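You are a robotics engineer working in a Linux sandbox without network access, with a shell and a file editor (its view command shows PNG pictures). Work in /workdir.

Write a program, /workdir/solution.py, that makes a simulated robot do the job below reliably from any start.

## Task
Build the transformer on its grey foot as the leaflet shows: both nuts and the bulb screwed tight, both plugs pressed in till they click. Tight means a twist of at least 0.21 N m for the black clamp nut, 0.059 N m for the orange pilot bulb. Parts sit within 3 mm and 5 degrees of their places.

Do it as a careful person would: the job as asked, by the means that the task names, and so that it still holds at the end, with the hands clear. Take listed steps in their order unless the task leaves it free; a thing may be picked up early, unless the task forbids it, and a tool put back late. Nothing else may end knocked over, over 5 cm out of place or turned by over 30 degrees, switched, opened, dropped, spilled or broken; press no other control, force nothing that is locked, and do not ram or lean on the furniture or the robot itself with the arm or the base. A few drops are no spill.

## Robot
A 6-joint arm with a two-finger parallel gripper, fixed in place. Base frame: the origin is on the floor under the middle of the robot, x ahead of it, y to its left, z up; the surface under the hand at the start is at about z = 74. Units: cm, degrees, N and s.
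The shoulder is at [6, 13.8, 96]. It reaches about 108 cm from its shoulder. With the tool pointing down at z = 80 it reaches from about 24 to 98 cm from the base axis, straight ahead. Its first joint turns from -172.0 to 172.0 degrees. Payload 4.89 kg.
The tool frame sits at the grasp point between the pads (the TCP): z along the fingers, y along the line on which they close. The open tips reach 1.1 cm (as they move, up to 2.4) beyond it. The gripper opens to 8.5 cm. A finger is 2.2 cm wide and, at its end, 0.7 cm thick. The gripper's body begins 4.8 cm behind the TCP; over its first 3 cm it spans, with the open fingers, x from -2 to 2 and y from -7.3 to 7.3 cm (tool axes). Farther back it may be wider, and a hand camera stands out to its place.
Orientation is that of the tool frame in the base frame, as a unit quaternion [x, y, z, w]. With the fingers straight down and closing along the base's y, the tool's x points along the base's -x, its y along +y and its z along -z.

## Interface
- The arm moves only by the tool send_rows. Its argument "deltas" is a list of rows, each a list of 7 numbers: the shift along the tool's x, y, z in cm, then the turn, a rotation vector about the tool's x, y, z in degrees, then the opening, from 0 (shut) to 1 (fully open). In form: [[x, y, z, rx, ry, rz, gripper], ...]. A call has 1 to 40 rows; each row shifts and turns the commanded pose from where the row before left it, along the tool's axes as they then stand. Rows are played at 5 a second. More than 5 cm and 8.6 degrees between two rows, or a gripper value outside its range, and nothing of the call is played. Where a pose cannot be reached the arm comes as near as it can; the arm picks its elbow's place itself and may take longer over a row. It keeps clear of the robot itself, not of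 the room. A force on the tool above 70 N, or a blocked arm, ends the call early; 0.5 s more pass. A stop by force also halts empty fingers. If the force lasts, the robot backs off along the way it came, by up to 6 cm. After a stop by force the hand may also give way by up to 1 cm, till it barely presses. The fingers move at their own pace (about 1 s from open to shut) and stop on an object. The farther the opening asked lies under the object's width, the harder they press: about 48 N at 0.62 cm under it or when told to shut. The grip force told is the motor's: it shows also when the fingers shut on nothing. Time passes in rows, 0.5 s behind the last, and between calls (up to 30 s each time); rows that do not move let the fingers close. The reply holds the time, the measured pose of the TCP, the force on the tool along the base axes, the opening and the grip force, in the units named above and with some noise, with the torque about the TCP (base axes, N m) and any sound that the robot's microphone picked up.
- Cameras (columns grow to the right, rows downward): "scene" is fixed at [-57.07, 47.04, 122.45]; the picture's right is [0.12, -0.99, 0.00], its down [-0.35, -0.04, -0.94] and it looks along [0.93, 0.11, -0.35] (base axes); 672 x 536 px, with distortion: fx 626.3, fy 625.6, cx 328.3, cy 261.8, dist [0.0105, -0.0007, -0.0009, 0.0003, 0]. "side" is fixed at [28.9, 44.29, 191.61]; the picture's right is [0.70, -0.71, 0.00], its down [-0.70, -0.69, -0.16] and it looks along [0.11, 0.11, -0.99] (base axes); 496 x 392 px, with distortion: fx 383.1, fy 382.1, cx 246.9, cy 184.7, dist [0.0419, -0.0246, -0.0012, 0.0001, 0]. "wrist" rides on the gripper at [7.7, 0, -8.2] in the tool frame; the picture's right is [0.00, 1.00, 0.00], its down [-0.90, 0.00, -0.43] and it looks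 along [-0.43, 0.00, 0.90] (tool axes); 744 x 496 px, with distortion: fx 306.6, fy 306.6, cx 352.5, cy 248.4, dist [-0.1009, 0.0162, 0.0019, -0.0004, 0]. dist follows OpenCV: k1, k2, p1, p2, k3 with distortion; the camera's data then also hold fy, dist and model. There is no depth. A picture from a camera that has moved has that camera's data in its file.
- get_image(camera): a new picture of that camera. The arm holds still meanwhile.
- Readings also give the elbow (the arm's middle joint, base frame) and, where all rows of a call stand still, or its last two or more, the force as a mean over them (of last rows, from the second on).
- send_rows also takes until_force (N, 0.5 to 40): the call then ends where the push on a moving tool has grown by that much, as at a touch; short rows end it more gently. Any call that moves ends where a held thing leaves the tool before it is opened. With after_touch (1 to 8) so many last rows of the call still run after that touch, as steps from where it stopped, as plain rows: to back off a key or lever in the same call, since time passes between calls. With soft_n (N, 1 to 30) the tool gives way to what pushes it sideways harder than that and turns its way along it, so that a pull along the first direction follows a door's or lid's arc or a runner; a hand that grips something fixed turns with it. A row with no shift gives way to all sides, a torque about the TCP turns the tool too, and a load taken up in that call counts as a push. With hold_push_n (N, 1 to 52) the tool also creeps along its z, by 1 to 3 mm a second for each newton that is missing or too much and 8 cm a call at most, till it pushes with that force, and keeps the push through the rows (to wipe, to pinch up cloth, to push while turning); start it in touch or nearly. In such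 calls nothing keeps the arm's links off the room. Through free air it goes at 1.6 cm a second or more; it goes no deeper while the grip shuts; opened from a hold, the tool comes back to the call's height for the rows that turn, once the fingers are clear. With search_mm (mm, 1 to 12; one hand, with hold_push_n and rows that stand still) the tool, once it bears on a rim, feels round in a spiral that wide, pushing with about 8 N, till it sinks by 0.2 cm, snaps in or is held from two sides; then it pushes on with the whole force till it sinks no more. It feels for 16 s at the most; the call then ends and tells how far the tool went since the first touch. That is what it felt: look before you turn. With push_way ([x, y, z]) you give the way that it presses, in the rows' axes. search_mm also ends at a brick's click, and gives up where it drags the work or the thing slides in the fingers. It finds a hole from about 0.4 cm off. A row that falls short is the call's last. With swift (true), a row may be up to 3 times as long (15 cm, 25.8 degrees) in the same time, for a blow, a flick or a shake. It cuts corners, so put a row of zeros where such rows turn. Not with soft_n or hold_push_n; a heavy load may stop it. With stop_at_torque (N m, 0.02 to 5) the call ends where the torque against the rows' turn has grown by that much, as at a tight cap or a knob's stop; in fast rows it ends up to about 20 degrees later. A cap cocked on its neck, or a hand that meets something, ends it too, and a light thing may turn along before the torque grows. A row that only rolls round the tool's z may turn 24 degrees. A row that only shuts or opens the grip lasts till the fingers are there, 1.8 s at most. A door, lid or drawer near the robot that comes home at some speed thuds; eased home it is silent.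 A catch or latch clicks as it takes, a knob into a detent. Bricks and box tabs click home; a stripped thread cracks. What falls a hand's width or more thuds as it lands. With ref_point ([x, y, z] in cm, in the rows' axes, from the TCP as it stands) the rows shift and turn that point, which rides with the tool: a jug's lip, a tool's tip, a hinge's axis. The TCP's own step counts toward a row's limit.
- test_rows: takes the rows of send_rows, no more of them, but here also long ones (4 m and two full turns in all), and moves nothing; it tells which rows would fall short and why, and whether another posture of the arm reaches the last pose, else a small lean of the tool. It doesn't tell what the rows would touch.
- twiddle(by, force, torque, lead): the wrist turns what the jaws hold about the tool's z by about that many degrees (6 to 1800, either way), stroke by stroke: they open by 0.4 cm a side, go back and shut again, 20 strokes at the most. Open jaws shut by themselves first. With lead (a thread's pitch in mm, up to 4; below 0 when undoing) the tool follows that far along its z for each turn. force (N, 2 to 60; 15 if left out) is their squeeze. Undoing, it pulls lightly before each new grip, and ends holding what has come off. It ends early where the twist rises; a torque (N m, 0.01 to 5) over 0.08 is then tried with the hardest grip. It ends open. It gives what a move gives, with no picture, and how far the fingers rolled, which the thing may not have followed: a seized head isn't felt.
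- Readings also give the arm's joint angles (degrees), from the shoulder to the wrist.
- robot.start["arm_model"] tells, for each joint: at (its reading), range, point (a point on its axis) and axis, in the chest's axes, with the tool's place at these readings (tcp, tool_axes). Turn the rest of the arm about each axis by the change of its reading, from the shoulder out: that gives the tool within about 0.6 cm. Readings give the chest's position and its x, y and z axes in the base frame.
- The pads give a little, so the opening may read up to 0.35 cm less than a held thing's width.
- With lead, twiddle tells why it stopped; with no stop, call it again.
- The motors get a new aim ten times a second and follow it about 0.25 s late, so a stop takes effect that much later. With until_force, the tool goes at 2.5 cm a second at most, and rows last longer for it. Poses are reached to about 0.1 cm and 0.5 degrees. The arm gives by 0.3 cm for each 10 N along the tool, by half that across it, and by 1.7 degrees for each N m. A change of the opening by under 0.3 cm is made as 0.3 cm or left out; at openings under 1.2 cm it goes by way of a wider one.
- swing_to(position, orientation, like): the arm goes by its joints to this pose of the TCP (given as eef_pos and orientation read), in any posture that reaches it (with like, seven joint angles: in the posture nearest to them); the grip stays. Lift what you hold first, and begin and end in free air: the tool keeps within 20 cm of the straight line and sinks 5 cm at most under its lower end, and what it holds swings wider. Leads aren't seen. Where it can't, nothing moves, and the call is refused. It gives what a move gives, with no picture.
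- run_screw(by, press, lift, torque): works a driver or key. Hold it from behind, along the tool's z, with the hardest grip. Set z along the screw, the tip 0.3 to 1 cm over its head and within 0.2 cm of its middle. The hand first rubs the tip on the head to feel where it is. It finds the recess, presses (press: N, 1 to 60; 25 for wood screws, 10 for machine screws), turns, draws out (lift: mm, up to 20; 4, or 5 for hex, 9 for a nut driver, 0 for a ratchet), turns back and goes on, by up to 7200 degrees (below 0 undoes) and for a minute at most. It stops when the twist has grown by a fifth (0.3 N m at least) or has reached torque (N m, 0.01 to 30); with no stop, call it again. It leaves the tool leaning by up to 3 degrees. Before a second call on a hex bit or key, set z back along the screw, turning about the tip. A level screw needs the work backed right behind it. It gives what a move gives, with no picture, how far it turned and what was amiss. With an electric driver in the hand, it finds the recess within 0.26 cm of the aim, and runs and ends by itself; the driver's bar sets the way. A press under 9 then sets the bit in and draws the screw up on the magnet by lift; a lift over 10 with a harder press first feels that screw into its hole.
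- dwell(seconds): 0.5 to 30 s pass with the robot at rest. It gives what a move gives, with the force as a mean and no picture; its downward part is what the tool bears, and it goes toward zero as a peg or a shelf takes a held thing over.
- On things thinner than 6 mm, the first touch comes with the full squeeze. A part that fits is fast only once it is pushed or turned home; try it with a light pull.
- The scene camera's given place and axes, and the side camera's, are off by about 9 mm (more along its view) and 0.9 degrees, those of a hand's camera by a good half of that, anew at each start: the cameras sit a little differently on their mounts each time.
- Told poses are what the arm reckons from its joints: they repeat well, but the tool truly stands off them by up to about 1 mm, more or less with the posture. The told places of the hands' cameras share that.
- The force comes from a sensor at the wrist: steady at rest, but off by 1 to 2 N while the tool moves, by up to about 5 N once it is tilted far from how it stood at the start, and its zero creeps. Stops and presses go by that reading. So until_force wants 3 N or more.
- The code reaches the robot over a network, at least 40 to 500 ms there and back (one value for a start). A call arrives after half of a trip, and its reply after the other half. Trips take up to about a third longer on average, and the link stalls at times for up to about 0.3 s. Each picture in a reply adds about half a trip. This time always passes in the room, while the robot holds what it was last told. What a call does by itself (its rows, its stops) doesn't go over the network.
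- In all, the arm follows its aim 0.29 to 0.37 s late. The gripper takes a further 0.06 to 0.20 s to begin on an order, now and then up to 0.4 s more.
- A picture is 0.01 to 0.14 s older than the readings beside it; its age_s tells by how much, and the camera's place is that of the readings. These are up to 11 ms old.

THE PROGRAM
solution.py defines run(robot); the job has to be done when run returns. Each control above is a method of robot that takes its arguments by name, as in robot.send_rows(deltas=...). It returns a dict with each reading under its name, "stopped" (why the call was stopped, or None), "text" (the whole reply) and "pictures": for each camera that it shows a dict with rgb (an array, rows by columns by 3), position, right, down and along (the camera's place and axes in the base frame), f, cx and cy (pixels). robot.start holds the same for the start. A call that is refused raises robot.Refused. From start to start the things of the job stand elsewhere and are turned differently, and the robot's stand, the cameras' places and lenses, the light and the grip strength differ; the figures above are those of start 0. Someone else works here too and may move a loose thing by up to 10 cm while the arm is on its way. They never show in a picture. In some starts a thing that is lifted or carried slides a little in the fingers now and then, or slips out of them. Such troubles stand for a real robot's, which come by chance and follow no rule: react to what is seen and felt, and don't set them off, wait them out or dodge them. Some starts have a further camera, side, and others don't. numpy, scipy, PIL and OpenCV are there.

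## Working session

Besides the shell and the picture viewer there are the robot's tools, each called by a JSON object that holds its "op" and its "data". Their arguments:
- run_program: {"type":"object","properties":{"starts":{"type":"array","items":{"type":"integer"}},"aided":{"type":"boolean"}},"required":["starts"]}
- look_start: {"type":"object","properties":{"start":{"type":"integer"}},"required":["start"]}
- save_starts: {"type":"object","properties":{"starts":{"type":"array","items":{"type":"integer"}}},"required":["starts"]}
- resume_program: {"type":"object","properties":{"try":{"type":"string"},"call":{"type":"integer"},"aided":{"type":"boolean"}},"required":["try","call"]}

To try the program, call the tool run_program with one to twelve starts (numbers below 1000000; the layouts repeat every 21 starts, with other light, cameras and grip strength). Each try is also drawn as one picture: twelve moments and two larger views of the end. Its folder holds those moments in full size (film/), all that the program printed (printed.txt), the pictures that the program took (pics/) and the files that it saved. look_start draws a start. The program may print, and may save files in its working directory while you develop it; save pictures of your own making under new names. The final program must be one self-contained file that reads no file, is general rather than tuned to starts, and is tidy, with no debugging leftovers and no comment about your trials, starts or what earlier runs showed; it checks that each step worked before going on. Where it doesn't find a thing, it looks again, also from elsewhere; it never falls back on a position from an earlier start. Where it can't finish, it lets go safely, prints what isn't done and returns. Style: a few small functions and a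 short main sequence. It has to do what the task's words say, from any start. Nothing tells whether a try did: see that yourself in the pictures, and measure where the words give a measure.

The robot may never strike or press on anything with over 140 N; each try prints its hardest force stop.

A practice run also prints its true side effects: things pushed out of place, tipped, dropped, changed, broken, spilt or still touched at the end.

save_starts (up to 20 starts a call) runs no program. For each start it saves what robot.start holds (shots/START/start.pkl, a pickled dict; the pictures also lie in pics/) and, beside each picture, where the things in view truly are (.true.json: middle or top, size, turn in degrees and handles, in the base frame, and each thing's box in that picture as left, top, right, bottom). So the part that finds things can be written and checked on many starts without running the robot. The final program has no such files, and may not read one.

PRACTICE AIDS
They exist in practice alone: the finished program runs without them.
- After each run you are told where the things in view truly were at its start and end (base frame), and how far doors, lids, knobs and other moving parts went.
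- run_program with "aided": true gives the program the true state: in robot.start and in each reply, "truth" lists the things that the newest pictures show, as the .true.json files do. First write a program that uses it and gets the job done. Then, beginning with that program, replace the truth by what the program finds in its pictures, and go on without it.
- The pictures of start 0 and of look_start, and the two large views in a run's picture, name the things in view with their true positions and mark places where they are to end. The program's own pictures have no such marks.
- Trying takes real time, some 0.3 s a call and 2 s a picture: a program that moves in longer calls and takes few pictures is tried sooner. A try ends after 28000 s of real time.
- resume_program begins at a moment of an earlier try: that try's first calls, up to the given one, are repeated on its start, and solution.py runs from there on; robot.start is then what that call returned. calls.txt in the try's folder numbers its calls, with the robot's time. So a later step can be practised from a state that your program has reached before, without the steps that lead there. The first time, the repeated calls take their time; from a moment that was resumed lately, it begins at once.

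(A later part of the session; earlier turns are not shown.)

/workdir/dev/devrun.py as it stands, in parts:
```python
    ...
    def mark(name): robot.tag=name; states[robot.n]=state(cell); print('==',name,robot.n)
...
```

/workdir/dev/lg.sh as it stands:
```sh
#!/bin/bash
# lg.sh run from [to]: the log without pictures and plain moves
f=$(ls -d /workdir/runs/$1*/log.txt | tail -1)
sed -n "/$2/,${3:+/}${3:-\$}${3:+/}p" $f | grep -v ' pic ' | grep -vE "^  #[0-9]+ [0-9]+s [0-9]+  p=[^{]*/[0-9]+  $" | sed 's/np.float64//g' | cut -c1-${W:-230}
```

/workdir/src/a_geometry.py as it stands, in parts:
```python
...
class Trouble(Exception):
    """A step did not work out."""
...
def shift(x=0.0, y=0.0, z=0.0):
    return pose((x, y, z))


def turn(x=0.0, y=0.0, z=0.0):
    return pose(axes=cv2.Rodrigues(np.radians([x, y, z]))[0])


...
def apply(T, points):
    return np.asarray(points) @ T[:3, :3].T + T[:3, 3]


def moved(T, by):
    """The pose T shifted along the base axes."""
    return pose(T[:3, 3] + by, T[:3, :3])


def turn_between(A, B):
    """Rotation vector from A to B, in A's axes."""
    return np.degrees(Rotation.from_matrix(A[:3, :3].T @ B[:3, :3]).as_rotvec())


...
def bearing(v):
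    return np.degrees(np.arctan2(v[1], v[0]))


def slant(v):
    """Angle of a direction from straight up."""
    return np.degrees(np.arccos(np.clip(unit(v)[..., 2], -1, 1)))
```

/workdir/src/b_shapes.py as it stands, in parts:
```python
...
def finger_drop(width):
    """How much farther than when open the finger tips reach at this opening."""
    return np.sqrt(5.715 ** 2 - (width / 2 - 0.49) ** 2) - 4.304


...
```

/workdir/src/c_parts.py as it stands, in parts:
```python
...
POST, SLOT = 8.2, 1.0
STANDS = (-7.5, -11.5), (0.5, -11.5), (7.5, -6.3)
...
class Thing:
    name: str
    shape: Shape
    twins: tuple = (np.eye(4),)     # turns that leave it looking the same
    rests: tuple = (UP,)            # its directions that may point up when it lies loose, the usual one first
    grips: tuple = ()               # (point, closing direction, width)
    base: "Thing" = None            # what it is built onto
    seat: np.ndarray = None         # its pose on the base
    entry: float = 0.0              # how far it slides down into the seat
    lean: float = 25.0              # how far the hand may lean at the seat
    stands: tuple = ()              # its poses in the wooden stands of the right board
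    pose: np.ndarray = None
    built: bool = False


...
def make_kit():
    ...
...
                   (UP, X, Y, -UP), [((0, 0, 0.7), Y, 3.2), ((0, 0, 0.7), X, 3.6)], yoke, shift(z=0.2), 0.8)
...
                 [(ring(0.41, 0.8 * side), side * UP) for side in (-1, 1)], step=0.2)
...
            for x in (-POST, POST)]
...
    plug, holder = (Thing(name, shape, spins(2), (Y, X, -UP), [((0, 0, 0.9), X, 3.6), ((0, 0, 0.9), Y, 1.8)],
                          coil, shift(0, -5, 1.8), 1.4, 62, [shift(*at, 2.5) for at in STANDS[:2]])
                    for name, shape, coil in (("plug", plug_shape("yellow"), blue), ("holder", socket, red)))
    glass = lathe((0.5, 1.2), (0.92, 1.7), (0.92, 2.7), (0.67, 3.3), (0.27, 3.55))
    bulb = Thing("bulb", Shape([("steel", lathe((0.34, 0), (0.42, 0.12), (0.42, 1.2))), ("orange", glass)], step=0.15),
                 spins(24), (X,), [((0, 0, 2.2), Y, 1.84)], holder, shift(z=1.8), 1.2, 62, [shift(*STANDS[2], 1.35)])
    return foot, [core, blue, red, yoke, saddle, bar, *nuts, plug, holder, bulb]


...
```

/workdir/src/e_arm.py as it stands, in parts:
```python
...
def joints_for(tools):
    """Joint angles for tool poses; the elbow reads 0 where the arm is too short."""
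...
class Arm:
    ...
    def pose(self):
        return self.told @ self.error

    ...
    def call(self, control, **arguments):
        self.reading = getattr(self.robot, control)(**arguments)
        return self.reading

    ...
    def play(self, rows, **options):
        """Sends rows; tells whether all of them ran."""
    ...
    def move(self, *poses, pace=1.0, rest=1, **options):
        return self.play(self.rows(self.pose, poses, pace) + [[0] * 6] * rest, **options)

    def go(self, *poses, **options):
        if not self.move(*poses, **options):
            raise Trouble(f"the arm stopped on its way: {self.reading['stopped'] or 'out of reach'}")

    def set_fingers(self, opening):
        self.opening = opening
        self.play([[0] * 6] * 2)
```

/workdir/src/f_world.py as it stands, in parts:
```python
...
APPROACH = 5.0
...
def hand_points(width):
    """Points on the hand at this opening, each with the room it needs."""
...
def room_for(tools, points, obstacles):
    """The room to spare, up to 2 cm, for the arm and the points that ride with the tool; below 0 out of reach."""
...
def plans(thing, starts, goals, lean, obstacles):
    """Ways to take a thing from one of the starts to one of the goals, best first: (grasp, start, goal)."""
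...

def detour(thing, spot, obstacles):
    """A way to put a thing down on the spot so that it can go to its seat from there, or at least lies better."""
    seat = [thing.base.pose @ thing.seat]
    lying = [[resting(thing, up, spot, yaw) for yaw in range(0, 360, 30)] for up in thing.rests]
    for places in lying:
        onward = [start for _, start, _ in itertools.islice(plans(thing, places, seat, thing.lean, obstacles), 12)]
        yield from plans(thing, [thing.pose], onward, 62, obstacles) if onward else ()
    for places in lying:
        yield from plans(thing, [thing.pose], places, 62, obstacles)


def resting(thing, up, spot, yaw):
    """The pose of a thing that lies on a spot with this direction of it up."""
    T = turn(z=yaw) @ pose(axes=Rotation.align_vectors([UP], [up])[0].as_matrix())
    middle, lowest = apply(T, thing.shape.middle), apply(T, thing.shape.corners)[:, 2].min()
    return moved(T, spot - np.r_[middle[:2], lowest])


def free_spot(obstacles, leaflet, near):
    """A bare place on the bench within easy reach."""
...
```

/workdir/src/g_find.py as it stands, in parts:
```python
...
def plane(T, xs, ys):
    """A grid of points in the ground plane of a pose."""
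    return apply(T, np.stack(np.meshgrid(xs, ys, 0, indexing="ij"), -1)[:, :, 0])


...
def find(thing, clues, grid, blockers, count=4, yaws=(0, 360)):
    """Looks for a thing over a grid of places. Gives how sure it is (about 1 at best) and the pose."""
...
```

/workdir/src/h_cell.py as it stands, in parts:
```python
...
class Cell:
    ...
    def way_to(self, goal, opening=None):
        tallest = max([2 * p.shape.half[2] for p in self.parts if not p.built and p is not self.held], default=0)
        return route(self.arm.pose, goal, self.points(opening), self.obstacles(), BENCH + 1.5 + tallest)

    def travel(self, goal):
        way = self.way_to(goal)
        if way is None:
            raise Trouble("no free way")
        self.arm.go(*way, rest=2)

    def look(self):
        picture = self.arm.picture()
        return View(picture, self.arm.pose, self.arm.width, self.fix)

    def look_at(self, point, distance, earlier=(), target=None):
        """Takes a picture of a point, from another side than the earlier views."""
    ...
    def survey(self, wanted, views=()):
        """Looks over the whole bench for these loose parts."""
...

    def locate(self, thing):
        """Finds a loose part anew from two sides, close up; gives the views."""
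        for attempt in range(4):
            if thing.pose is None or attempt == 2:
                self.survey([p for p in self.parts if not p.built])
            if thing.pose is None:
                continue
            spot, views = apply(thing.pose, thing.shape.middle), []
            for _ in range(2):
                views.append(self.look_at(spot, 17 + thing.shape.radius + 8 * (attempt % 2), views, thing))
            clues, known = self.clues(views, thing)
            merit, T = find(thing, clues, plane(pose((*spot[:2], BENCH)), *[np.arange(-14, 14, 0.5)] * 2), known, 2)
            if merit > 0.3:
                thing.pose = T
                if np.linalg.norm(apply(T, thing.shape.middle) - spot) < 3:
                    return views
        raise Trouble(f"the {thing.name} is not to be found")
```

View /workdir/v/a.png

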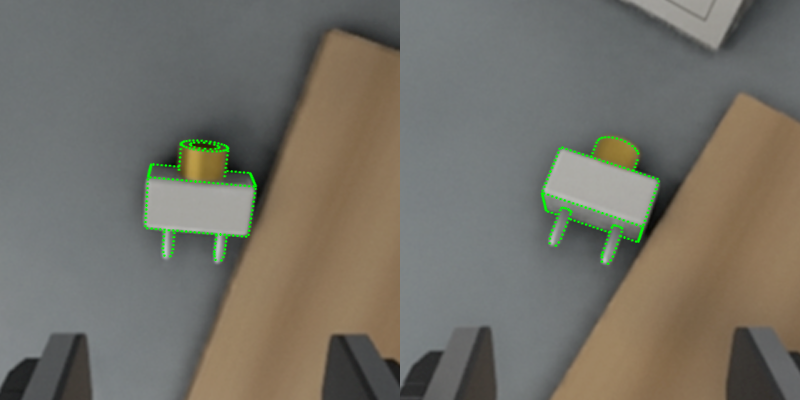

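```bash
cd /workdir && python - <<'E'
p='src/c_parts.py'; s=open(p).read()
s=s.replace('''    stands: tuple = ()   ''','''    rise: float = 0.0               # how far over its seat it stands before it is pressed or screwed home
    torque: float = 0.0             # N m to screw it tight with
    stands: tuple = ()   ''')
s=s.replace("foot, shift(x, SLOT, 14), 1.4, lean=1)","foot, shift(x, SLOT, 14), 1.4, 40, rise=0.68, torque=0.3)")
s=s.replace("1.4, 62, [shift(*at, 2.5) for at in STANDS[:2]])","1.4, 62, rise=0.58, stands=[shift(*at, 2.5) for at in STANDS[:2]])")
s=s.replace("1.2, 62, [shift(*STANDS[2], 1.35)])","1.2, 62, rise=0.5, torque=0.08, stands=[shift(*STANDS[2], 1.35)])")
open(p,'w').write(s)
p='src/f_world.py'; s=open(p).read()
i=s.index("def detour("); j=s.index("def resting(")
s=s[:i]+'''def detour(thing, spot, goals, obstacles):
    """Ways to put a thing down on the spot so that it can go to a goal from there, or at least lies better."""
    lying = [[resting(thing, up, spot, yaw) for yaw in range(0, 360, 30)] for up in thing.rests]
    for places in lying:
        onward = {start.tobytes(): start for _, start, _ in itertools.islice(plans(thing, places, goals, thing.lean, obstacles), 40)}
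        yield from itertools.islice(plans(thing, [thing.pose], [*onward.values()], 62, obstacles), 4) if onward else ()
    for places in lying:
        yield from itertools.islice(plans(thing, [thing.pose], places, 62, obstacles), 4)


'''+s[j:]
open(p,'w').write(s)
p='src/h_cell.py'; s=open(p).read()
i=s.index("    def locate(")
s=s[:i]+'''    def close_ups(self, thing, farther=0):
        views = []
        for _ in range(2):
            views.append(self.look_at(apply(thing.pose, thing.shape.middle), 17 + thing.shape.radius + farther, views, thing))
        return views

    def refit(self, thing, views, spread=(0.3, 0.3, 0.3, 5, 5, 5)):
        """Corrects a thing's pose a little; gives the share of its edges that show there."""
        thing.pose, share, _ = fit(thing.shape, thing.pose, views, spread, self.obstacles(thing)[1:], (4, 3, 2, 1.5))
        return share

    def locate(self, thing):
        """Finds a loose part anew from two sides, close up; gives the views."""
        for attempt in range(5):
            if thing.pose is None or attempt == 3:
                self.survey([p for p in self.parts if not p.built])
            if thing.pose is None:
                continue
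            spot, views = apply(thing.pose, thing.shape.middle), self.close_ups(thing, 9 * (attempt == 1))
            if apply(thing.pose, thing.shape.corners)[:, 2].min() > BENCH + 1.6 and self.refit(thing, views) > 0.6:
                return views
            clues, known = self.clues(views, thing)
            merit, T = find(thing, clues, plane(pose((*spot[:2], BENCH)), *[np.arange(-16, 16, 0.5)] * 2), known, 2)
            print("locate", thing.name, round(merit, 2), T is not None and apply(T, thing.shape.middle) - spot)
            if merit > 0.3:
                thing.pose = T
                if np.linalg.norm(apply(T, thing.shape.middle) - spot) < 3:
                    return views
            elif attempt == 0:
                thing.pose = moved(thing.pose, UP * (BENCH + 1.5 - spot[2]))
        raise Trouble(f"the {thing.name} is not to be found")
'''
open(p,'w').write(s)
E
cat > src/i_job.py <<'E'
from h_cell import *

# ---------------------------------------------------------------- the steps of the job

STILL = [[0] * 6]


@dataclass
class Plan:
    grasp: Grasp
    start: np.ndarray
    goal: np.ndarray
    base: Thing             # what the thing is set into; None for the bare bench
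    way: list               # to the start


def choose(cell, thing):
    """The best plan that the arm can carry out: straight to the seat, or else to where the thing can be gripped anew."""
    obstacles, board = cell.obstacles(thing), cell.boards[1]
    seat, stands = thing.base.pose @ thing.seat, [board.pose @ T for T in thing.stands]
    spot = free_spot(obstacles, cell.leaflet.pose, thing.pose[:3, 3])
    options = [(thing.base, plans(thing, [thing.pose], [seat], thing.lean, obstacles))]
    if stands and slant(thing.pose[:3, 2]) > 20:
        options += [(board, plans(thing, [thing.pose], stands, 62, obstacles))]
    for base, choices in (*options, (None, detour(thing, spot, [seat, *stands], obstacles))):
        for grasp, start, goal in itertools.islice(choices, 10):
            way = cell.way_to(start @ grasp.pose @ shift(z=-APPROACH), grasp.opening)
            if way:
                return Plan(grasp, start, goal, base, way)
    raise Trouble(f"there is no way to take the {thing.name}")


def take(cell, thing, views, plan):
    """Grips a thing and lifts it."""
    arm, grasp = cell.arm, plan.grasp
    arm.set_fingers(grasp.opening)
    arm.go(*plan.way, rest=2)
    thing.pose, view = plan.start, cell.look()
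    share = cell.refit(thing, [*views, view]), cell.refit(thing, [view], np.full(6, 1e-3))
    print("take", thing.name, "shift", np.array(gap(plan.start, thing.pose)), np.array(share), "lean", slant(-(plan.start @ grasp.pose)[:3, 2]).round(), "grasp", grasp.pose[:3, 3], grasp.pose[:3, 1], grasp.pose[:3, 2], round(grasp.opening, 1), plan.base and plan.base.name)
    if share[1] < 0.45 * share[0]:
        raise Trouble(f"the {thing.name} has moved")
    tool = thing.pose @ grasp.pose
    arm.go(tool @ shift(z=-3), rest=2)
    arm.go(tool, until_force=8, rest=2)
    arm.set_fingers(0)
    if abs(arm.width - grasp.width + 0.1) > 0.35:
        raise Trouble(f"the fingers missed the {thing.name}")
    cell.held, cell.in_hand = thing, inv(grasp.pose)
    arm.go(moved(arm.pose, UP * (4 + thing.entry * (thing.pose[2, 3] > BENCH + 1.6))), pace=0.3)


def sight_held(cell, view):
    """Measures how the held thing sits in the fingers, also after it has slid in them."""
    thing, tool = cell.held, view.tool
    middle = shift(*apply(cell.in_hand, thing.shape.middle))

    def trial(x, z, angle):
        guess = tool @ middle @ shift(x, 0, z) @ turn(y=angle) @ inv(middle) @ cell.in_hand
        return fit(thing.shape, guess, [view], (0.1, 0.02, 0.1, 0.3, 2, 0.3), cell.obstacles()[1:], (6, 4, 3, 2, 1.5), tool[:3, :3])[:2]

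    T, share = trial(0, 0, 0)
    if share < 0.65:
        slid = max((trial(*way) for way in itertools.product((-0.5, 0, 0.5), (-0.5, 0, 0.5), (-20, -8, 0, 8, 20))), key=lambda t: t[1])
        T, share = slid if slid[1] > share + 0.1 else (T, share)
    print("   held", (inv(tool) @ T)[:3, 3] - cell.in_hand[:3, 3], turn_between(np.eye(4), inv(tool) @ T @ inv(cell.in_hand)), round(share, 2))
    if share < 0.35 or cell.arm.width < 1:
        raise Trouble(f"the {thing.name} has slipped in the fingers")
    cell.in_hand = inv(tool) @ T


def sight_base(cell, base, view):
    """Measures where the thing under the held one stands; the foot is known better than one picture tells."""
    if base is not cell.foot:
        others = cell.obstacles(base)[1:] + [(cell.held.shape, view.tool @ cell.in_hand)]
        B, share, _ = fit(base.shape, base.pose, [view], (0.05, 0.05, 0.01, 0.05, 0.05, 1), others, (4, 3, 2, 1.5))
        print("      base", B[:3, 3] - base.pose[:3, 3], turn_between(base.pose, B), round(share, 2))
        base.pose = B


def insert(cell, thing, plan):
    """Sets the held thing into its seat or stand, feeling for the opening where it meets a rim."""
    arm, base = cell.arm, plan.base
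    on_base, rise = inv(base.pose) @ plan.goal, thing.rise * (base is thing.base)

    def tool(height):
        return moved(base.pose @ on_base, height * UP) @ inv(cell.in_hand)

    def height():
        return (arm.pose @ cell.in_hand)[2, 3] - (base.pose @ on_base)[2, 3] - rise

    cell.travel(tool(thing.entry + 2))
    for _ in range(3):
        for above in (0.8, 0.4):
            view = cell.look()
            sight_held(cell, view)
            sight_base(cell, base, view)
            if room_for(np.array([tool(rise), tool(thing.entry)]), hand_points(plan.grasp.width), cell.obstacles()).min() < -0.35:
                raise Trouble(f"the {thing.name} sits awry in the fingers")
            arm.go(tool(thing.entry + above), pace=0.3, rest=2)
        arm.move(tool(rise - 0.4), pace=0.05, until_force=7, rest=0)
        print("down to", height().round(2))
        if height() > 0.25 and thing.entry > 1:
            arm.play(STILL * 3, hold_push_n=12, search_mm=3, push_way=[float(v) for v in -arm.pose[2, :3]])
            print("searched to", height().round(2))
        if height() < 0.35:
            return
        arm.go(moved(arm.pose, UP * (thing.entry + 1.8 - rise - height())), pace=0.2, rest=2)
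    raise Trouble(f"the {thing.name} does not go in")


def put_down(cell, goal):
    """Lowers the held thing onto the bench."""
    tool = goal @ inv(cell.in_hand)
    cell.travel(moved(tool, 2.5 * UP))
    cell.arm.move(moved(tool, -UP), pace=0.08, until_force=5, rest=0)


def let_go(cell, opening):
    arm = cell.arm
    if cell.held:
        cell.held.pose, cell.held = arm.pose @ cell.in_hand, None
    arm.set_fingers(opening)
    arm.go(arm.pose @ shift(z=-APPROACH), pace=0.4, rest=2)


def place(cell, thing):
    """Brings a loose part into its seat, gripping it anew on the way where it has to."""
    for _ in range(4):
        views = cell.locate(thing)
        plan = choose(cell, thing)
        take(cell, thing, views, plan)
        if plan.base:
            insert(cell, thing, plan)
        else:
            put_down(cell, plan.goal)
        let_go(cell, plan.grasp.opening)
        if plan.base is thing.base:
            return
    raise Trouble(f"the {thing.name} can't be gripped so that it goes in")


def stand_over(cell, thing, tips, opening):
    """Brings the upright hand over a thing's axis; gives the tool's pose with the finger tips at that height on it."""
    arm, top = cell.arm, apply(thing.pose, (0, 0, tips)) + UP * (1.1 + 0.94 * finger_drop(opening))
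    tools = np.array([pose(top) @ turn(z=bearing(thing.pose[:3, 0]) + roll) @ turn(y=180) for roll in range(0, 360, 90)])
    tools = tools[np.argsort(np.abs(joints_for(tools)[:, 5]) / 180 - room_for(tools, hand_points(opening), cell.obstacles(thing)).clip(-9, 0.5) * 4)]
    arm.set_fingers(opening)
    cell.travel(tools[0] @ shift(z=-4))
    cell.look()
    arm.go(tools[0] @ shift(z=-2), rest=2)
    return tools[0]


def press(cell, plug):
    """Presses a plug home with the shut finger tips."""
    arm, tool = cell.arm, stand_over(cell, plug, plug.shape.corners[:, 2].max(), 0)
    arm.move(tool @ shift(z=0.5), pace=0.1, until_force=5, rest=0)
    arm.play(STILL * 15, hold_push_n=50)
    print("PRESSED", arm.reading["text"][-400:].replace("\n", " | "))
    arm.go(arm.pose @ shift(z=-APPROACH), pace=0.4, rest=2)


def screw(cell, thing):
    """Turns a nut or the bulb down until the twist is reached."""
    arm, (middle, _, width) = cell.arm, thing.grips[0]
    arm.go(stand_over(cell, thing, middle[2] - 0.45, width + 1.2), until_force=8, rest=2)
    for _ in range(6):
        reading = arm.call("twiddle", by=1080, force=20, torque=thing.torque, lead=1.2)
        if reading["stopped"]:
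            break
    let_go(cell, arm.width)
    if "torque asked" not in (reading["stopped"] or ""):
        raise Trouble(f"the {thing.name} did not come tight: {reading['stopped']}")


def sits(cell, thing, rise):
    """Whether two views show the thing in its seat, at most so much above it."""
    seat = thing.base.pose @ thing.seat
    views = [cell.look()]
    views.append(cell.look_at(apply(seat, thing.shape.middle), 17 + thing.shape.radius, views, thing))
    share = cell.refit(thing, views, (0.2, 0.2, 0.2, 2, 2, 3))
    thing.pose = min((thing.pose @ twin for twin in thing.twins), key=lambda T: gap(T, seat)[1])
    off = apply(thing.pose, thing.shape.middle) - apply(seat, thing.shape.middle)
    print("sits", thing.name, off @ seat[:3, :3], turn_between(seat, thing.pose), round(share, 2))
    angle = slant(thing.pose[:3, 2]) / 2 if thing.torque else gap(thing.pose, seat)[1]
    return share > 0.4 and np.hypot(*off[:2]) < 0.22 + rise / 4 and off[2] < rise + 0.22 and angle < 4 + 4 * rise


def mount(cell, thing):
    """One step of the leaflet."""
    place(cell, thing)
    if not sits(cell, thing, thing.rise):
        raise Trouble(f"the {thing.name} does not sit in its place")
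    if thing.rise:
        (screw if thing.torque else press)(cell, thing)
        thing.pose = moved(thing.pose, UP * ((thing.base.pose @ thing.seat)[2, 3] - thing.pose[2, 3]))
        if not sits(cell, thing, 0):
            raise Trouble(f"the {thing.name} is not home")
    thing.built = True
E
cat > dev/cfg.py <<'E'
from i_job import *
RESUME=('014_start18',249)
def job(cell,mark):
    n1,n2,plug,holder,bulb=cell.parts[6:]
    press(cell,plug); plug.pose=plug.base.pose@plug.seat; sits(cell,plug,0)
    for p in cell.parts:
        if not p.built: mark(p.name); mount(cell,p)
E
```

```text
(no output)
```

{"op": "resume_program", "data": {"try": "runs/014_start18", "call": 249, "aided": true}}

```text
start 18: the program ran to its end; ended at 828 s after 14 calls; force stops 0; side effects: none; picture: runs/015_start18/film.png
truly, at the start (base frame, cm): transformer foot middle [70.4, 11.0, 81.3], turned -176.0 degrees; iron core middle [56.6, 33.6, 78.8], turned -51.0 degrees; blue coil middle [96.3, 40.0, 76.6], turned 52.0 degrees; red coil middle [48.9, -40.8, 77.2], turned -79.0 degrees; iron yoke middle [57.0, 44.9, 75.9], turned -144.0 degrees; rubber saddle middle [41.7, 13.1, 74.7], turned -168.0 degrees; clamp bar middle [73.2, 47.5, 76.2], turned -59.0 degrees; black clamp nut middle [73.8, -39.1, 75.7], turned 157.0 degrees; black clamp nut middle [68.1, -7.1, 74.8], turned -12.0 degrees; yellow link plug middle [77.8, -44.8, 74.9], turned 161.0 degrees; white bulb holder middle [75.5, -13.8, 74.9], turned 104.0 degrees; orange pilot bulb middle [60.6, -28.6, 75.8], turned -86.0 degrees; left transformer parts board middle [62.9, 41.3, 74.8], turned -59.0 degrees; transformer leaflet middle [93.1, 7.0, 87.3], turned -90.0 degrees
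truly, at the end (base frame, cm): transformer foot middle [70.4, 11.0, 81.3], turned -176.0 degrees; iron core middle [70.4, 9.9, 79.7], turned 4.0 degrees; blue coil middle [73.8, 12.1, 80.4], turned -177.0 degrees; red coil middle [66.8, 11.6, 80.4], turned -176.0 degrees; iron yoke middle [70.4, 9.7, 84.6], turned -176.0 degrees; rubber saddle middle [70.3, 9.7, 85.5], turned -176.0 degrees; clamp bar middle [70.5, 10.0, 86.7], turned 4.0 degrees; black clamp nut middle [62.2, 9.4, 88.0], turned 95.0 degrees; black clamp nut middle [78.6, 10.6, 88.0], turned 13.0 degrees; yellow link plug middle [73.6, 15.1, 79.8], turned 3.0 degrees; white bulb holder middle [75.5, -13.8, 74.9], turned 104.0 degrees; orange pilot bulb middle [60.6, -28.6, 75.8], turned -86.0 degrees; right transformer parts board middle [66.6, -28.8, 75.2], turned -88.0 degrees; transformer leaflet middle [93.1, 7.0, 87.3], turned -90.0 degrees
! Trouble('there is no way to take the holder')
```

```bash
cd /workdir && W=420 dev/lg.sh 015 '#'
```

```text
  #254 812s 6 until_force=5 p=73.50 14.97 84.39 F=-0.6 0.1 1.3 M=-0.05 -0.18 0.02 w=0.0/30 stopped in row 6: touch 
  #255 816s 15 hold_push_n=50 p=73.62 15.02 83.74 F=-7.6 -1.6 40.1 M=-0.05 0.09 0.01 w=0.0/28  {'heard': 'snap'}
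PRESSED 05] | ft_force: [-9.0, -2.3, 50.7] | mean force: [-7.58, -1.65, 40.11] | torque: [-0.05, 0.09, 0.01] | gripper_width: 0.0 | grip_force: 28.0 | joint angles: [1.3, 36.8, 0.0, 87.9, 125.6, 89.8, 87.3] | elbow: [31.42, 1.31, 130.0] | joints allow a turn about the tool's z of: [80.0, -260.0] | chest position: [-0.12, -0.03, 95.98] | chest axes: [[1.0, 0.0, 0.0014], [0.0, 1.0, 0.0003], [-0.0014, -0.0003, 1.0]] | h
sits plug [-0.08 -0.09  0.12] [-3.74  0.54 -0.93] 0.84
== holder 259
locate holder 0.98 [0.01 0.04 0.  ]
Traceback (most recent call last):
  File "/workdir/dev/devrun.py", line 17, in run
    cfg.job(cell,mark)
    ~~~~~~~^^^^^^^^^^^
  File "/workdir/dev/cfg.py", line 7, in job
    if not p.built: mark(p.name); mount(cell,p)
                                  ~~~~~^^^^^^^^
  File "/workdir/src/i_job.py", line 192, in mount
    place(cell, thing)
    ~~~~~^^^^^^^^^^^^^
  File "/workdir/src/i_job.py", line 131, in place
    plan = choose(cell, thing)
  File "/workdir/src/i_job.py", line 30, in choose
    raise Trouble(f"there is no way to take the {thing.name}")
a_geometry.Trouble: there is no way to take the holder
! Trouble('there is no way to take the holder')
```

```bash
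cd /workdir; wc -l src/*.py dev/*.py; cat src/a_geometry.py src/b_shapes.py src/c_parts.py
```

```text
    84 src/a_geometry.py
   152 src/b_shapes.py
    96 src/c_parts.py
   122 src/d_fit.py
   114 src/e_arm.py
   190 src/f_world.py
   226 src/g_find.py
   161 src/h_cell.py
   200 src/i_job.py
    16 dev/b_board.py
    13 dev/b_foot.py
    40 dev/b_parts.py
    31 dev/bundle.py
     9 dev/calib.py
     7 dev/cfg.py
    46 dev/collect.py
    29 dev/colours.py
    22 dev/d_fit.py
    30 dev/data.py
    20 dev/devrun.py
    19 dev/dims.py
    27 dev/kin.py
    35 dev/logged.py
     8 dev/m1.py
    19 dev/m2.py
    19 dev/m3.py
    27 dev/m4.py
    19 dev/m5.py
    12 dev/m6.py
    14 dev/m7.py
    73 dev/measure.py
    23 dev/plantest.py
    11 dev/replay.py
    16 dev/show.py
    10 dev/show2.py
     8 dev/show_close.py
     9 dev/show_found.py
    44 dev/simple.py
     5 dev/t1.py
    11 dev/t_big.py
     8 dev/t_cal.py
    21 dev/t_close.py
    31 dev/t_parts.py
    15 dev/t_votes.py
    12 dev/t_wall.py
    26 dev/why.py
    25 dev/world.py
  2155 total
import heapq
import itertools
from dataclasses import dataclass
from functools import lru_cache

import cv2
import numpy as np
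from scipy import ndimage
from scipy.optimize import least_squares
from scipy.sparse.csgraph import dijkstra
from scipy.spatial import ConvexHull, cKDTree
from scipy.spatial.transform import Rotation

# ---------------------------------------------------------------- geometry (cm, degrees, 4 x 4 poses)

BENCH = 74.0
UP = np.array([0.0, 0.0, 1.0])


class Trouble(Exception):
    """A step did not work out."""


def unit(v):
    v = np.asarray(v, float)
    return v / np.maximum(np.linalg.norm(v, axis=-1, keepdims=True), 1e-9)


def dot(a, b):
    return (a * b).sum(-1, keepdims=True)


def pose(place=(0, 0, 0), axes=np.eye(3)):
    T = np.eye(4)
    T[:3, :3], T[:3, 3] = axes, place
    return T


def shift(x=0.0, y=0.0, z=0.0):
    return pose((x, y, z))


def turn(x=0.0, y=0.0, z=0.0):
    return pose(axes=cv2.Rodrigues(np.radians([x, y, z]))[0])


def inv(T):
    return np.linalg.inv(T)


def apply(T, points):
    return np.asarray(points) @ T[:3, :3].T + T[:3, 3]


def moved(T, by):
    """The pose T shifted along the base axes."""
    return pose(T[:3, 3] + by, T[:3, :3])


def turn_between(A, B):
    """Rotation vector from A to B, in A's axes."""
    return np.degrees(Rotation.from_matrix(A[:3, :3].T @ B[:3, :3]).as_rotvec())


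def gap(A, B):
    """Distance and angle between two poses."""
    return np.linalg.norm(A[:3, 3] - B[:3, 3]), np.linalg.norm(turn_between(A, B))


def blend(A, B, share):
    return moved(A @ turn(*turn_between(A, B) * share), (B[:3, 3] - A[:3, 3]) * share)


def heading(degrees):
    return np.array([np.cos(np.radians(degrees)), np.sin(np.radians(degrees)), 0.0])


def bearing(v):
    return np.degrees(np.arctan2(v[1], v[0]))


def slant(v):
    """Angle of a direction from straight up."""
    return np.degrees(np.arccos(np.clip(unit(v)[..., 2], -1, 1)))
from a_geometry import *

# ---------------------------------------------------------------- shapes: unions of convex solids


def block(x, y, z, bevel=0.0):
    """Corners of a box; each extent is a half width or a (from, to) pair."""
    spans = np.array([(-e, e) if np.isscalar(e) else e for e in (x, y, z)], float)
    signs = np.array(list(itertools.product((-1, 1), repeat=3)))
    inner = spans.mean(1) + signs * (np.ptp(spans, axis=1) / 2 - bevel)
    if not bevel:
        return inner
    ways = unit([w for w in itertools.product((0, 1), repeat=3) if any(w)])
    return (inner[:, None] + bevel * signs[:, None] * ways).reshape(-1, 3)


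def ring(radius, z, x=0.0, y=0.0, sides=16):
    return np.array([radius * heading((i + 0.5) * 360 / sides) + (x, y, z) for i in range(sides)])


def lathe(*profile, **where):
    """Corners of a round solid from (radius, z) pairs."""
    return np.vstack([ring(radius, z, **where) for radius, z in profile])


def frame(outer, hole, z):
    """Four boxes around a rectangular hole; outer and hole are (x from, x to, y from, y to)."""
    (a, b, c, d), (e, f, g, h) = outer, hole
    return [block((a, b), (c, g), z), block((a, b), (h, d), z), block((a, e), (g, h), z), block((f, b), (g, h), z)]


def spaced(a, b, step):
    count = max(1, round(np.linalg.norm(b - a) / step))
    return a + (b - a) * ((np.arange(count) + 0.5) / count)[:, None]


class Body:
    """Convex solids, for tests of depth and of sight."""

    def __init__(self, solids):
        self.hulls = [ConvexHull(corners) for corners in solids]
        planes = [np.unique(hull.equations.round(5), axis=0) for hull in self.hulls]
        self.first = np.cumsum([0] + [len(p) for p in planes[:-1]])
        self.planes = np.vstack(planes).astype(np.float32)
        self.corners = np.vstack([hull.points[hull.vertices] for hull in self.hulls])
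        self.middle = (self.corners.min(0) + self.corners.max(0)) / 2
        self.half = np.ptp(self.corners, axis=0) / 2
        self.radius = np.linalg.norm(self.corners - self.middle, axis=1).max()

    def heights(self, points):
        return points.astype(np.float32) @ self.planes[:, :3].T + self.planes[:, 3]

    def distance(self, points):
        """Roughly how far each point lies outside (below 0: inside)."""
        return np.maximum.reduceat(self.heights(points), self.first, axis=-1).min(-1)

    def hides(self, points, eye, grown=-0.01):
        """Whether the body stands between each point and the eye."""
        start, end = self.heights(points) - grown, self.heights(eye) - grown
        crossing = start / np.where(start == end, 1e-9, start - end)
        enter = np.maximum.reduceat(np.where(start > 0, np.where(end > 0, 2, crossing), 0), self.first, axis=1)
        leave = np.minimum.reduceat(np.where((end > 0) & (start <= 0), crossing, 1), self.first, axis=1)
        return (enter < leave).any(1)


class Shape(Body):
    """A body with what a camera sees of it: points on its edges and coloured points on its skin."""

    def __init__(self, solids, rims=(), step=0.25, crease=53):
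        super().__init__([corners for _, corners in solids])
        edges = [e for hull in self.hulls for e in self.hull_edges(hull, step)]
        edges = np.array(edges)
        edges = [*edges[self.exposed(edges)]]
        for corners, normal in rims:
            for a, b in zip(corners, np.roll(corners, 1, axis=0)):
                edges += [(p, unit(b - a), normal, normal) for p in spaced(a, b, step)]
        self.edge, self.along, self.left, self.right = np.array(edges, float).transpose(1, 0, 2)
        bend = (self.left * self.right).sum(1)
        self.sharp = (bend < np.cos(np.radians(crease))) | (bend > 0.9999)
        skin = [(p, normal, colour) for hull, (colour, _) in zip(self.hulls, solids)
                for p, normal in self.hull_skin(hull, 2 * step)]
        points, normals, colours = map(np.array, zip(*skin))
        outside = self.distance(points + 0.05 * normals) > 0
        self.skin, self.normal, self.colour = points[outside], normals[outside], colours[outside]

    @staticmethod
    def hull_edges(hull, step):
        for i, others in enumerate(hull.neighbors):
            for k, j in enumerate(others):
                left, right = hull.equations[[i, j], :3]
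                if i < j and left @ right < 0.9998:
                    a, b = hull.points[np.delete(hull.simplices[i], k)]
                    if np.linalg.norm(b - a) > 0.4 * step:
                        yield from ((p, unit(b - a), left, right) for p in spaced(a, b, step))

    @staticmethod
    def hull_skin(hull, step):
        triangles = hull.points[hull.simplices]
        areas = np.linalg.norm(np.cross(*(triangles[:, 1:] - triangles[:, :1]).transpose(1, 0, 2)), axis=1) / 2
        count = int(hull.area / step ** 2) + 1
        which = np.searchsorted(np.cumsum(areas), (np.arange(count) + 0.5) / count * areas.sum())
        u, v = (np.arange(count) * [[0.7548777], [0.5698403]] + 0.3) % 1
        shares = np.array([1 - np.sqrt(u), np.sqrt(u) * (1 - v), np.sqrt(u) * v]).T
        return zip((triangles[which] * shares[..., None]).sum(1), hull.equations[which, :3])

    def exposed(self, edges):
        """Leaves out edges that are buried or that only seam two flush solids."""
        points, along, left, _ = edges.transpose(1, 0, 2)
        probes = [points + 0.03 * (c * left + s * np.cross(along, left))
                  for c, s, _ in map(heading, np.arange(2.5, 360, 5))]
        inside = sum(self.distance(p) < 0 for p in probes)
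        return (inside != 36) & (inside < 70)

    def outline(self, eye):
        """Indices of the edge points that show from the eye, given in the shape's axes."""
        sight = unit(eye - self.edge)
        left, right = (sight * self.left).sum(1), (sight * self.right).sum(1)
        facing = np.where(self.sharp, np.maximum(left, right) > 0.1, left * right < 0)
        chosen = np.flatnonzero(facing)
        return chosen[~self.hides(self.edge[chosen] + 0.03 * unit(self.left + self.right)[chosen], eye)]

    def face(self, eye):
        """Indices of the skin points that show from the eye."""
        chosen = np.flatnonzero((unit(eye - self.skin) * self.normal).sum(1) > 0.2)
        return chosen[~self.hides(self.skin[chosen] + 0.03 * self.normal[chosen], eye)]


def finger_drop(width):
    """How much farther than when open the finger tips reach at this opening."""
    return np.sqrt(5.715 ** 2 - (width / 2 - 0.49) ** 2) - 4.304


def hand_solids(width):
    """The gripper and its camera in the tool's axes; the first two solids are the finger tips."""
    y, z = width / 2, finger_drop(width) * 0.94
    swing = np.radians(41.1) - np.arcsin((y - 0.49) / 5.715)
    knuckle = (3.06 + 3.18 * np.cos(swing - 0.13), -8.34 + 3.18 * np.sin(swing - 0.13))

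    def link(half, *joints):
        return np.array([(x, a + 0.62 * c, b + 0.62 * s) for a, b in joints for x in (-half, half)
                         for c, s, _ in map(heading, range(0, 360, 60))])

    finger = [np.vstack([block(1.1, (y, y + 0.72), (z - 2.65, z + 1.1)), block(0.8, (y, y + 1.3), (z - 2.65, z - 1.4))]),
              link(1.35, (y + 0.8, z - 3.2), (y + 2.5, z - 4.04)),
              link(1.95, (1.27, -7.69), (y + 0.8, z - 3.38)),
              link(1.35, (y + 2.5, z - 4.04), knuckle, (3.06, -8.34))]
    camera = apply(shift(7.7, 0, -8.2) @ turn(y=-25.5), block(1.5, 1.5, (-3.2, -0.2)))
    return [*(solid * (1, side, 1) for solid in finger for side in (1, -1)),
            np.vstack([block(2.0, 2.2, (-7.8, -4.8)), block(2.0, 3.7, (-8.5, -7.0))]),
            np.vstack([block(2.0, 3.7, (-8.5, -7.4)), lathe((3.9, -9.6), (3.9, -20), sides=12)]),
            block((-5.9, -3), 1.8, (-12.3, -8.0)),
            np.vstack([camera, block((3, 4), 0.7, (-13, -11.5))])]
from b_shapes import *

# ---------------------------------------------------------------- the kit

X, Y = np.eye(3)[:2]
POST, SLOT = 8.2, 1.0
STANDS = (-7.5, -11.5), (0.5, -11.5), (7.5, -6.3)


@dataclass(eq=False)
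class Thing:
    name: str
    shape: Shape
    twins: tuple = (np.eye(4),)     # turns that leave it looking the same
    rests: tuple = (UP,)            # its directions that may point up when it lies loose, the usual one first
    grips: tuple = ()               # (point, closing direction, width)
    base: "Thing" = None            # what it is built onto
    seat: np.ndarray = None         # its pose on the base
    entry: float = 0.0              # how far it slides down into the seat
    lean: float = 25.0              # how far the hand may lean at the seat
    rise: float = 0.0               # how far over its seat it stands before it is pressed or screwed home
    torque: float = 0.0             # N m to screw it tight with
    stands: tuple = ()              # its poses in the wooden stands of the right board
    pose: np.ndarray = None
    built: bool = False


def spins(count, flip=False):
    return tuple(turn(z=i * 360 / count) @ turn(x=x) for x in (0, 180)[:1 + flip] for i in range(count))


def foot_shape():
    walls = frame((-6, 6, -5.4, 3.6), (-4.53, 4.53, SLOT - 1.03, SLOT + 1.03), (1.8, 3.75))
    posts = [lathe(*profile, x=x, y=SLOT) for x in (-POST, POST)
             for profile in (((0.8, 1.8), (0.8, 12.2)), ((0.4, 12.2), (0.4, 14.48), (0.28, 14.6)))]
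    return Shape([("grey", s) for s in (block(11, 6.5, (0, 1.8), 0.4), *walls)] + [("iron", s) for s in posts], step=0.4)


def core_shape():
    leg = np.vstack([block((2.5, 4.5), 1, (2, 7.6)), block((2.66, 4.34), 0.84, (2, 7.8))])
    return Shape([("iron", s) for s in (block(4.5, 1, (0, 2)), leg, leg * (-1, 1, 1))], crease=35)


def coil_shape(colour):
    layers = (colour, 2.3, (0, 0.44)), ("copper", 2.19, (0.44, 4.76)), (colour, 2.3, (4.76, 5.2))
    solids = [(c, s) for c, half, z in layers for s in frame((-half, half) * 2, (-1.05, 1.05) * 2, z)]
    return Shape(solids + [(colour, block(2.3, (-6.2, -2.3), (0, 1.8)))],
                 rims=[(ring(0.19, 1.8, x, -5, sides=10), UP) for x in (-0.95, 0.95)])


def plug_shape(colour, *more, rims=()):
    pins = [("steel", lathe((0.19, 0), (0.19, -1.1), (0.09, -1.4), x=x, sides=12)) for x in (-0.95, 0.95)]
    return Shape([(colour, block(1.78, 0.87, (0.02, 1.8))), *pins, *more], rims, step=0.15)


def make_kit():
    """The foot and its parts in the order of the leaflet."""
    foot = Thing("foot", foot_shape(), built=True)
    core = Thing("core", core_shape(), spins(2), (UP, Y, X), [((3.5, 0, 6.6), Y, 2), ((3.5, 0, 6.2), X, 2), ((0, 0, 1), Y, 2)],
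                 foot, shift(0, SLOT, 1.8), 1.9)
    blue, red = (Thing(colour + " coil", coil_shape(colour), rests=(UP, X, -X, -Y, -UP), base=core, seat=shift(x, 0, 2), entry=5.8,
                       grips=[((0, 0, 3.8), X, 4.6), ((0, 0, 3.8), Y, 4.6), ((0, 0, 1.4), X, 4.6)])
                 for colour, x in (("blue", -3.5), ("red", 3.5)))
    yoke = Thing("yoke", Shape([("iron", block(4.5, 1, 1))]), [t @ turn(x=x) for t in spins(2, True) for x in (0, 90)],
                 (UP, X), [((0, 0, 0), Y, 2)], core, shift(z=8.8))
    lips = [block(1.79, (1.07, 1.59), (0.05, 0.8)) * (1, side, 1) for side in (-1, 1)]
    saddle = Thing("saddle", Shape([("black", s) for s in (block(1.79, 1.59, (0.8, 1.33)), *lips)], step=0.2), spins(2),
                   (UP, X, Y, -UP), [((0, 0, 0.7), Y, 3.2), ((0, 0, 0.7), X, 3.6)], yoke, shift(z=0.2), 0.8)
    holes = [(ring(0.42, 0.5 * side, x), side * UP) for x in (-POST, POST) for side in (-1, 1)]
    bar = Thing("bar", Shape([("steel", block(9.7, 1.21, 0.5))], holes, step=0.3), spins(2, True), (UP, Y),
                [((0, 0, 0), Y, 2.4)], foot, shift(0, SLOT, 12.7), 2.4)
    knob = Shape([("black", lathe((1.5, -0.45), (1.5, 0.8), sides=12)), ("black", lathe((0.9, -0.8), (0.9, -0.45)))],
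                 [(ring(0.41, 0.8 * side), side * UP) for side in (-1, 1)], step=0.2)
    nuts = [Thing("nut", knob, spins(12), (UP, X, -UP), [((0, 0, 0), Y, 2.9), ((0, 0, 0), heading(75), 3)],
                  foot, shift(x, SLOT, 14), 1.4, 40, rise=0.68, torque=0.3)
            for x in (-POST, POST)]
    socket = plug_shape("white", ("brass", lathe((0.8, 1.8), (0.8, 2.8))), rims=[(ring(0.5, 2.8), UP)])
    plug, holder = (Thing(name, shape, spins(2), (Y, X, -UP), [((0, 0, 0.9), X, 3.6), ((0, 0, 0.9), Y, 1.8)],
                          coil, shift(0, -5, 1.8), 1.4, 62, rise=0.58, stands=[shift(*at, 2.5) for at in STANDS[:2]])
                    for name, shape, coil in (("plug", plug_shape("yellow"), blue), ("holder", socket, red)))
    glass = lathe((0.5, 1.2), (0.92, 1.7), (0.92, 2.7), (0.67, 3.3), (0.27, 3.55))
    bulb = Thing("bulb", Shape([("steel", lathe((0.34, 0), (0.42, 0.12), (0.42, 1.2))), ("orange", glass)], step=0.15),
                 spins(24), (X,), [((0, 0, 2.2), Y, 1.84)], holder, shift(z=1.8), 1.2, 62, rise=0.5, torque=0.08, stands=[shift(*STANDS[2], 1.35)])
    return foot, [core, blue, red, yoke, saddle, bar, *nuts, plug, holder, bulb]


def make_furniture():
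    """The leaflet and the two boards with what is fixed on them."""
    sheet = np.array([(x, y, z) for x in (-21, 21) for y, z in ((-9.65, 0), (4.4, 26.5), (4.8, 26.2), (-9.2, 0))])
    plank = block(12.5, 16, (0, 0.9))
    rests = [block((x - 0.3, x + 0.3), (10, 14), (0.9, 1.7)) for x in (-5.4, 5.4)]
    stands = [block((x - w, x + w), (y - d, y + d), (0.9, 2.5)) for (x, y), w, d in zip(STANDS, (2, 2, 1.04), (1.1, 1.1, 1.04))]
    holes = [ring(0.26, 2.5, x + side, y, sides=10) for x, y in STANDS[:2] for side in (-0.95, 0.95)] + [ring(0.46, 2.5, *STANDS[2])]
    return [Thing("leaflet", Shape([("paper", sheet)], step=1)),
            Thing("board", Shape([("wood", s) for s in (plank, *rests)], step=0.6)),
            Thing("board", Shape([("wood", s) for s in (plank, *stands)], [(hole, UP) for hole in holes], step=0.4))]
```

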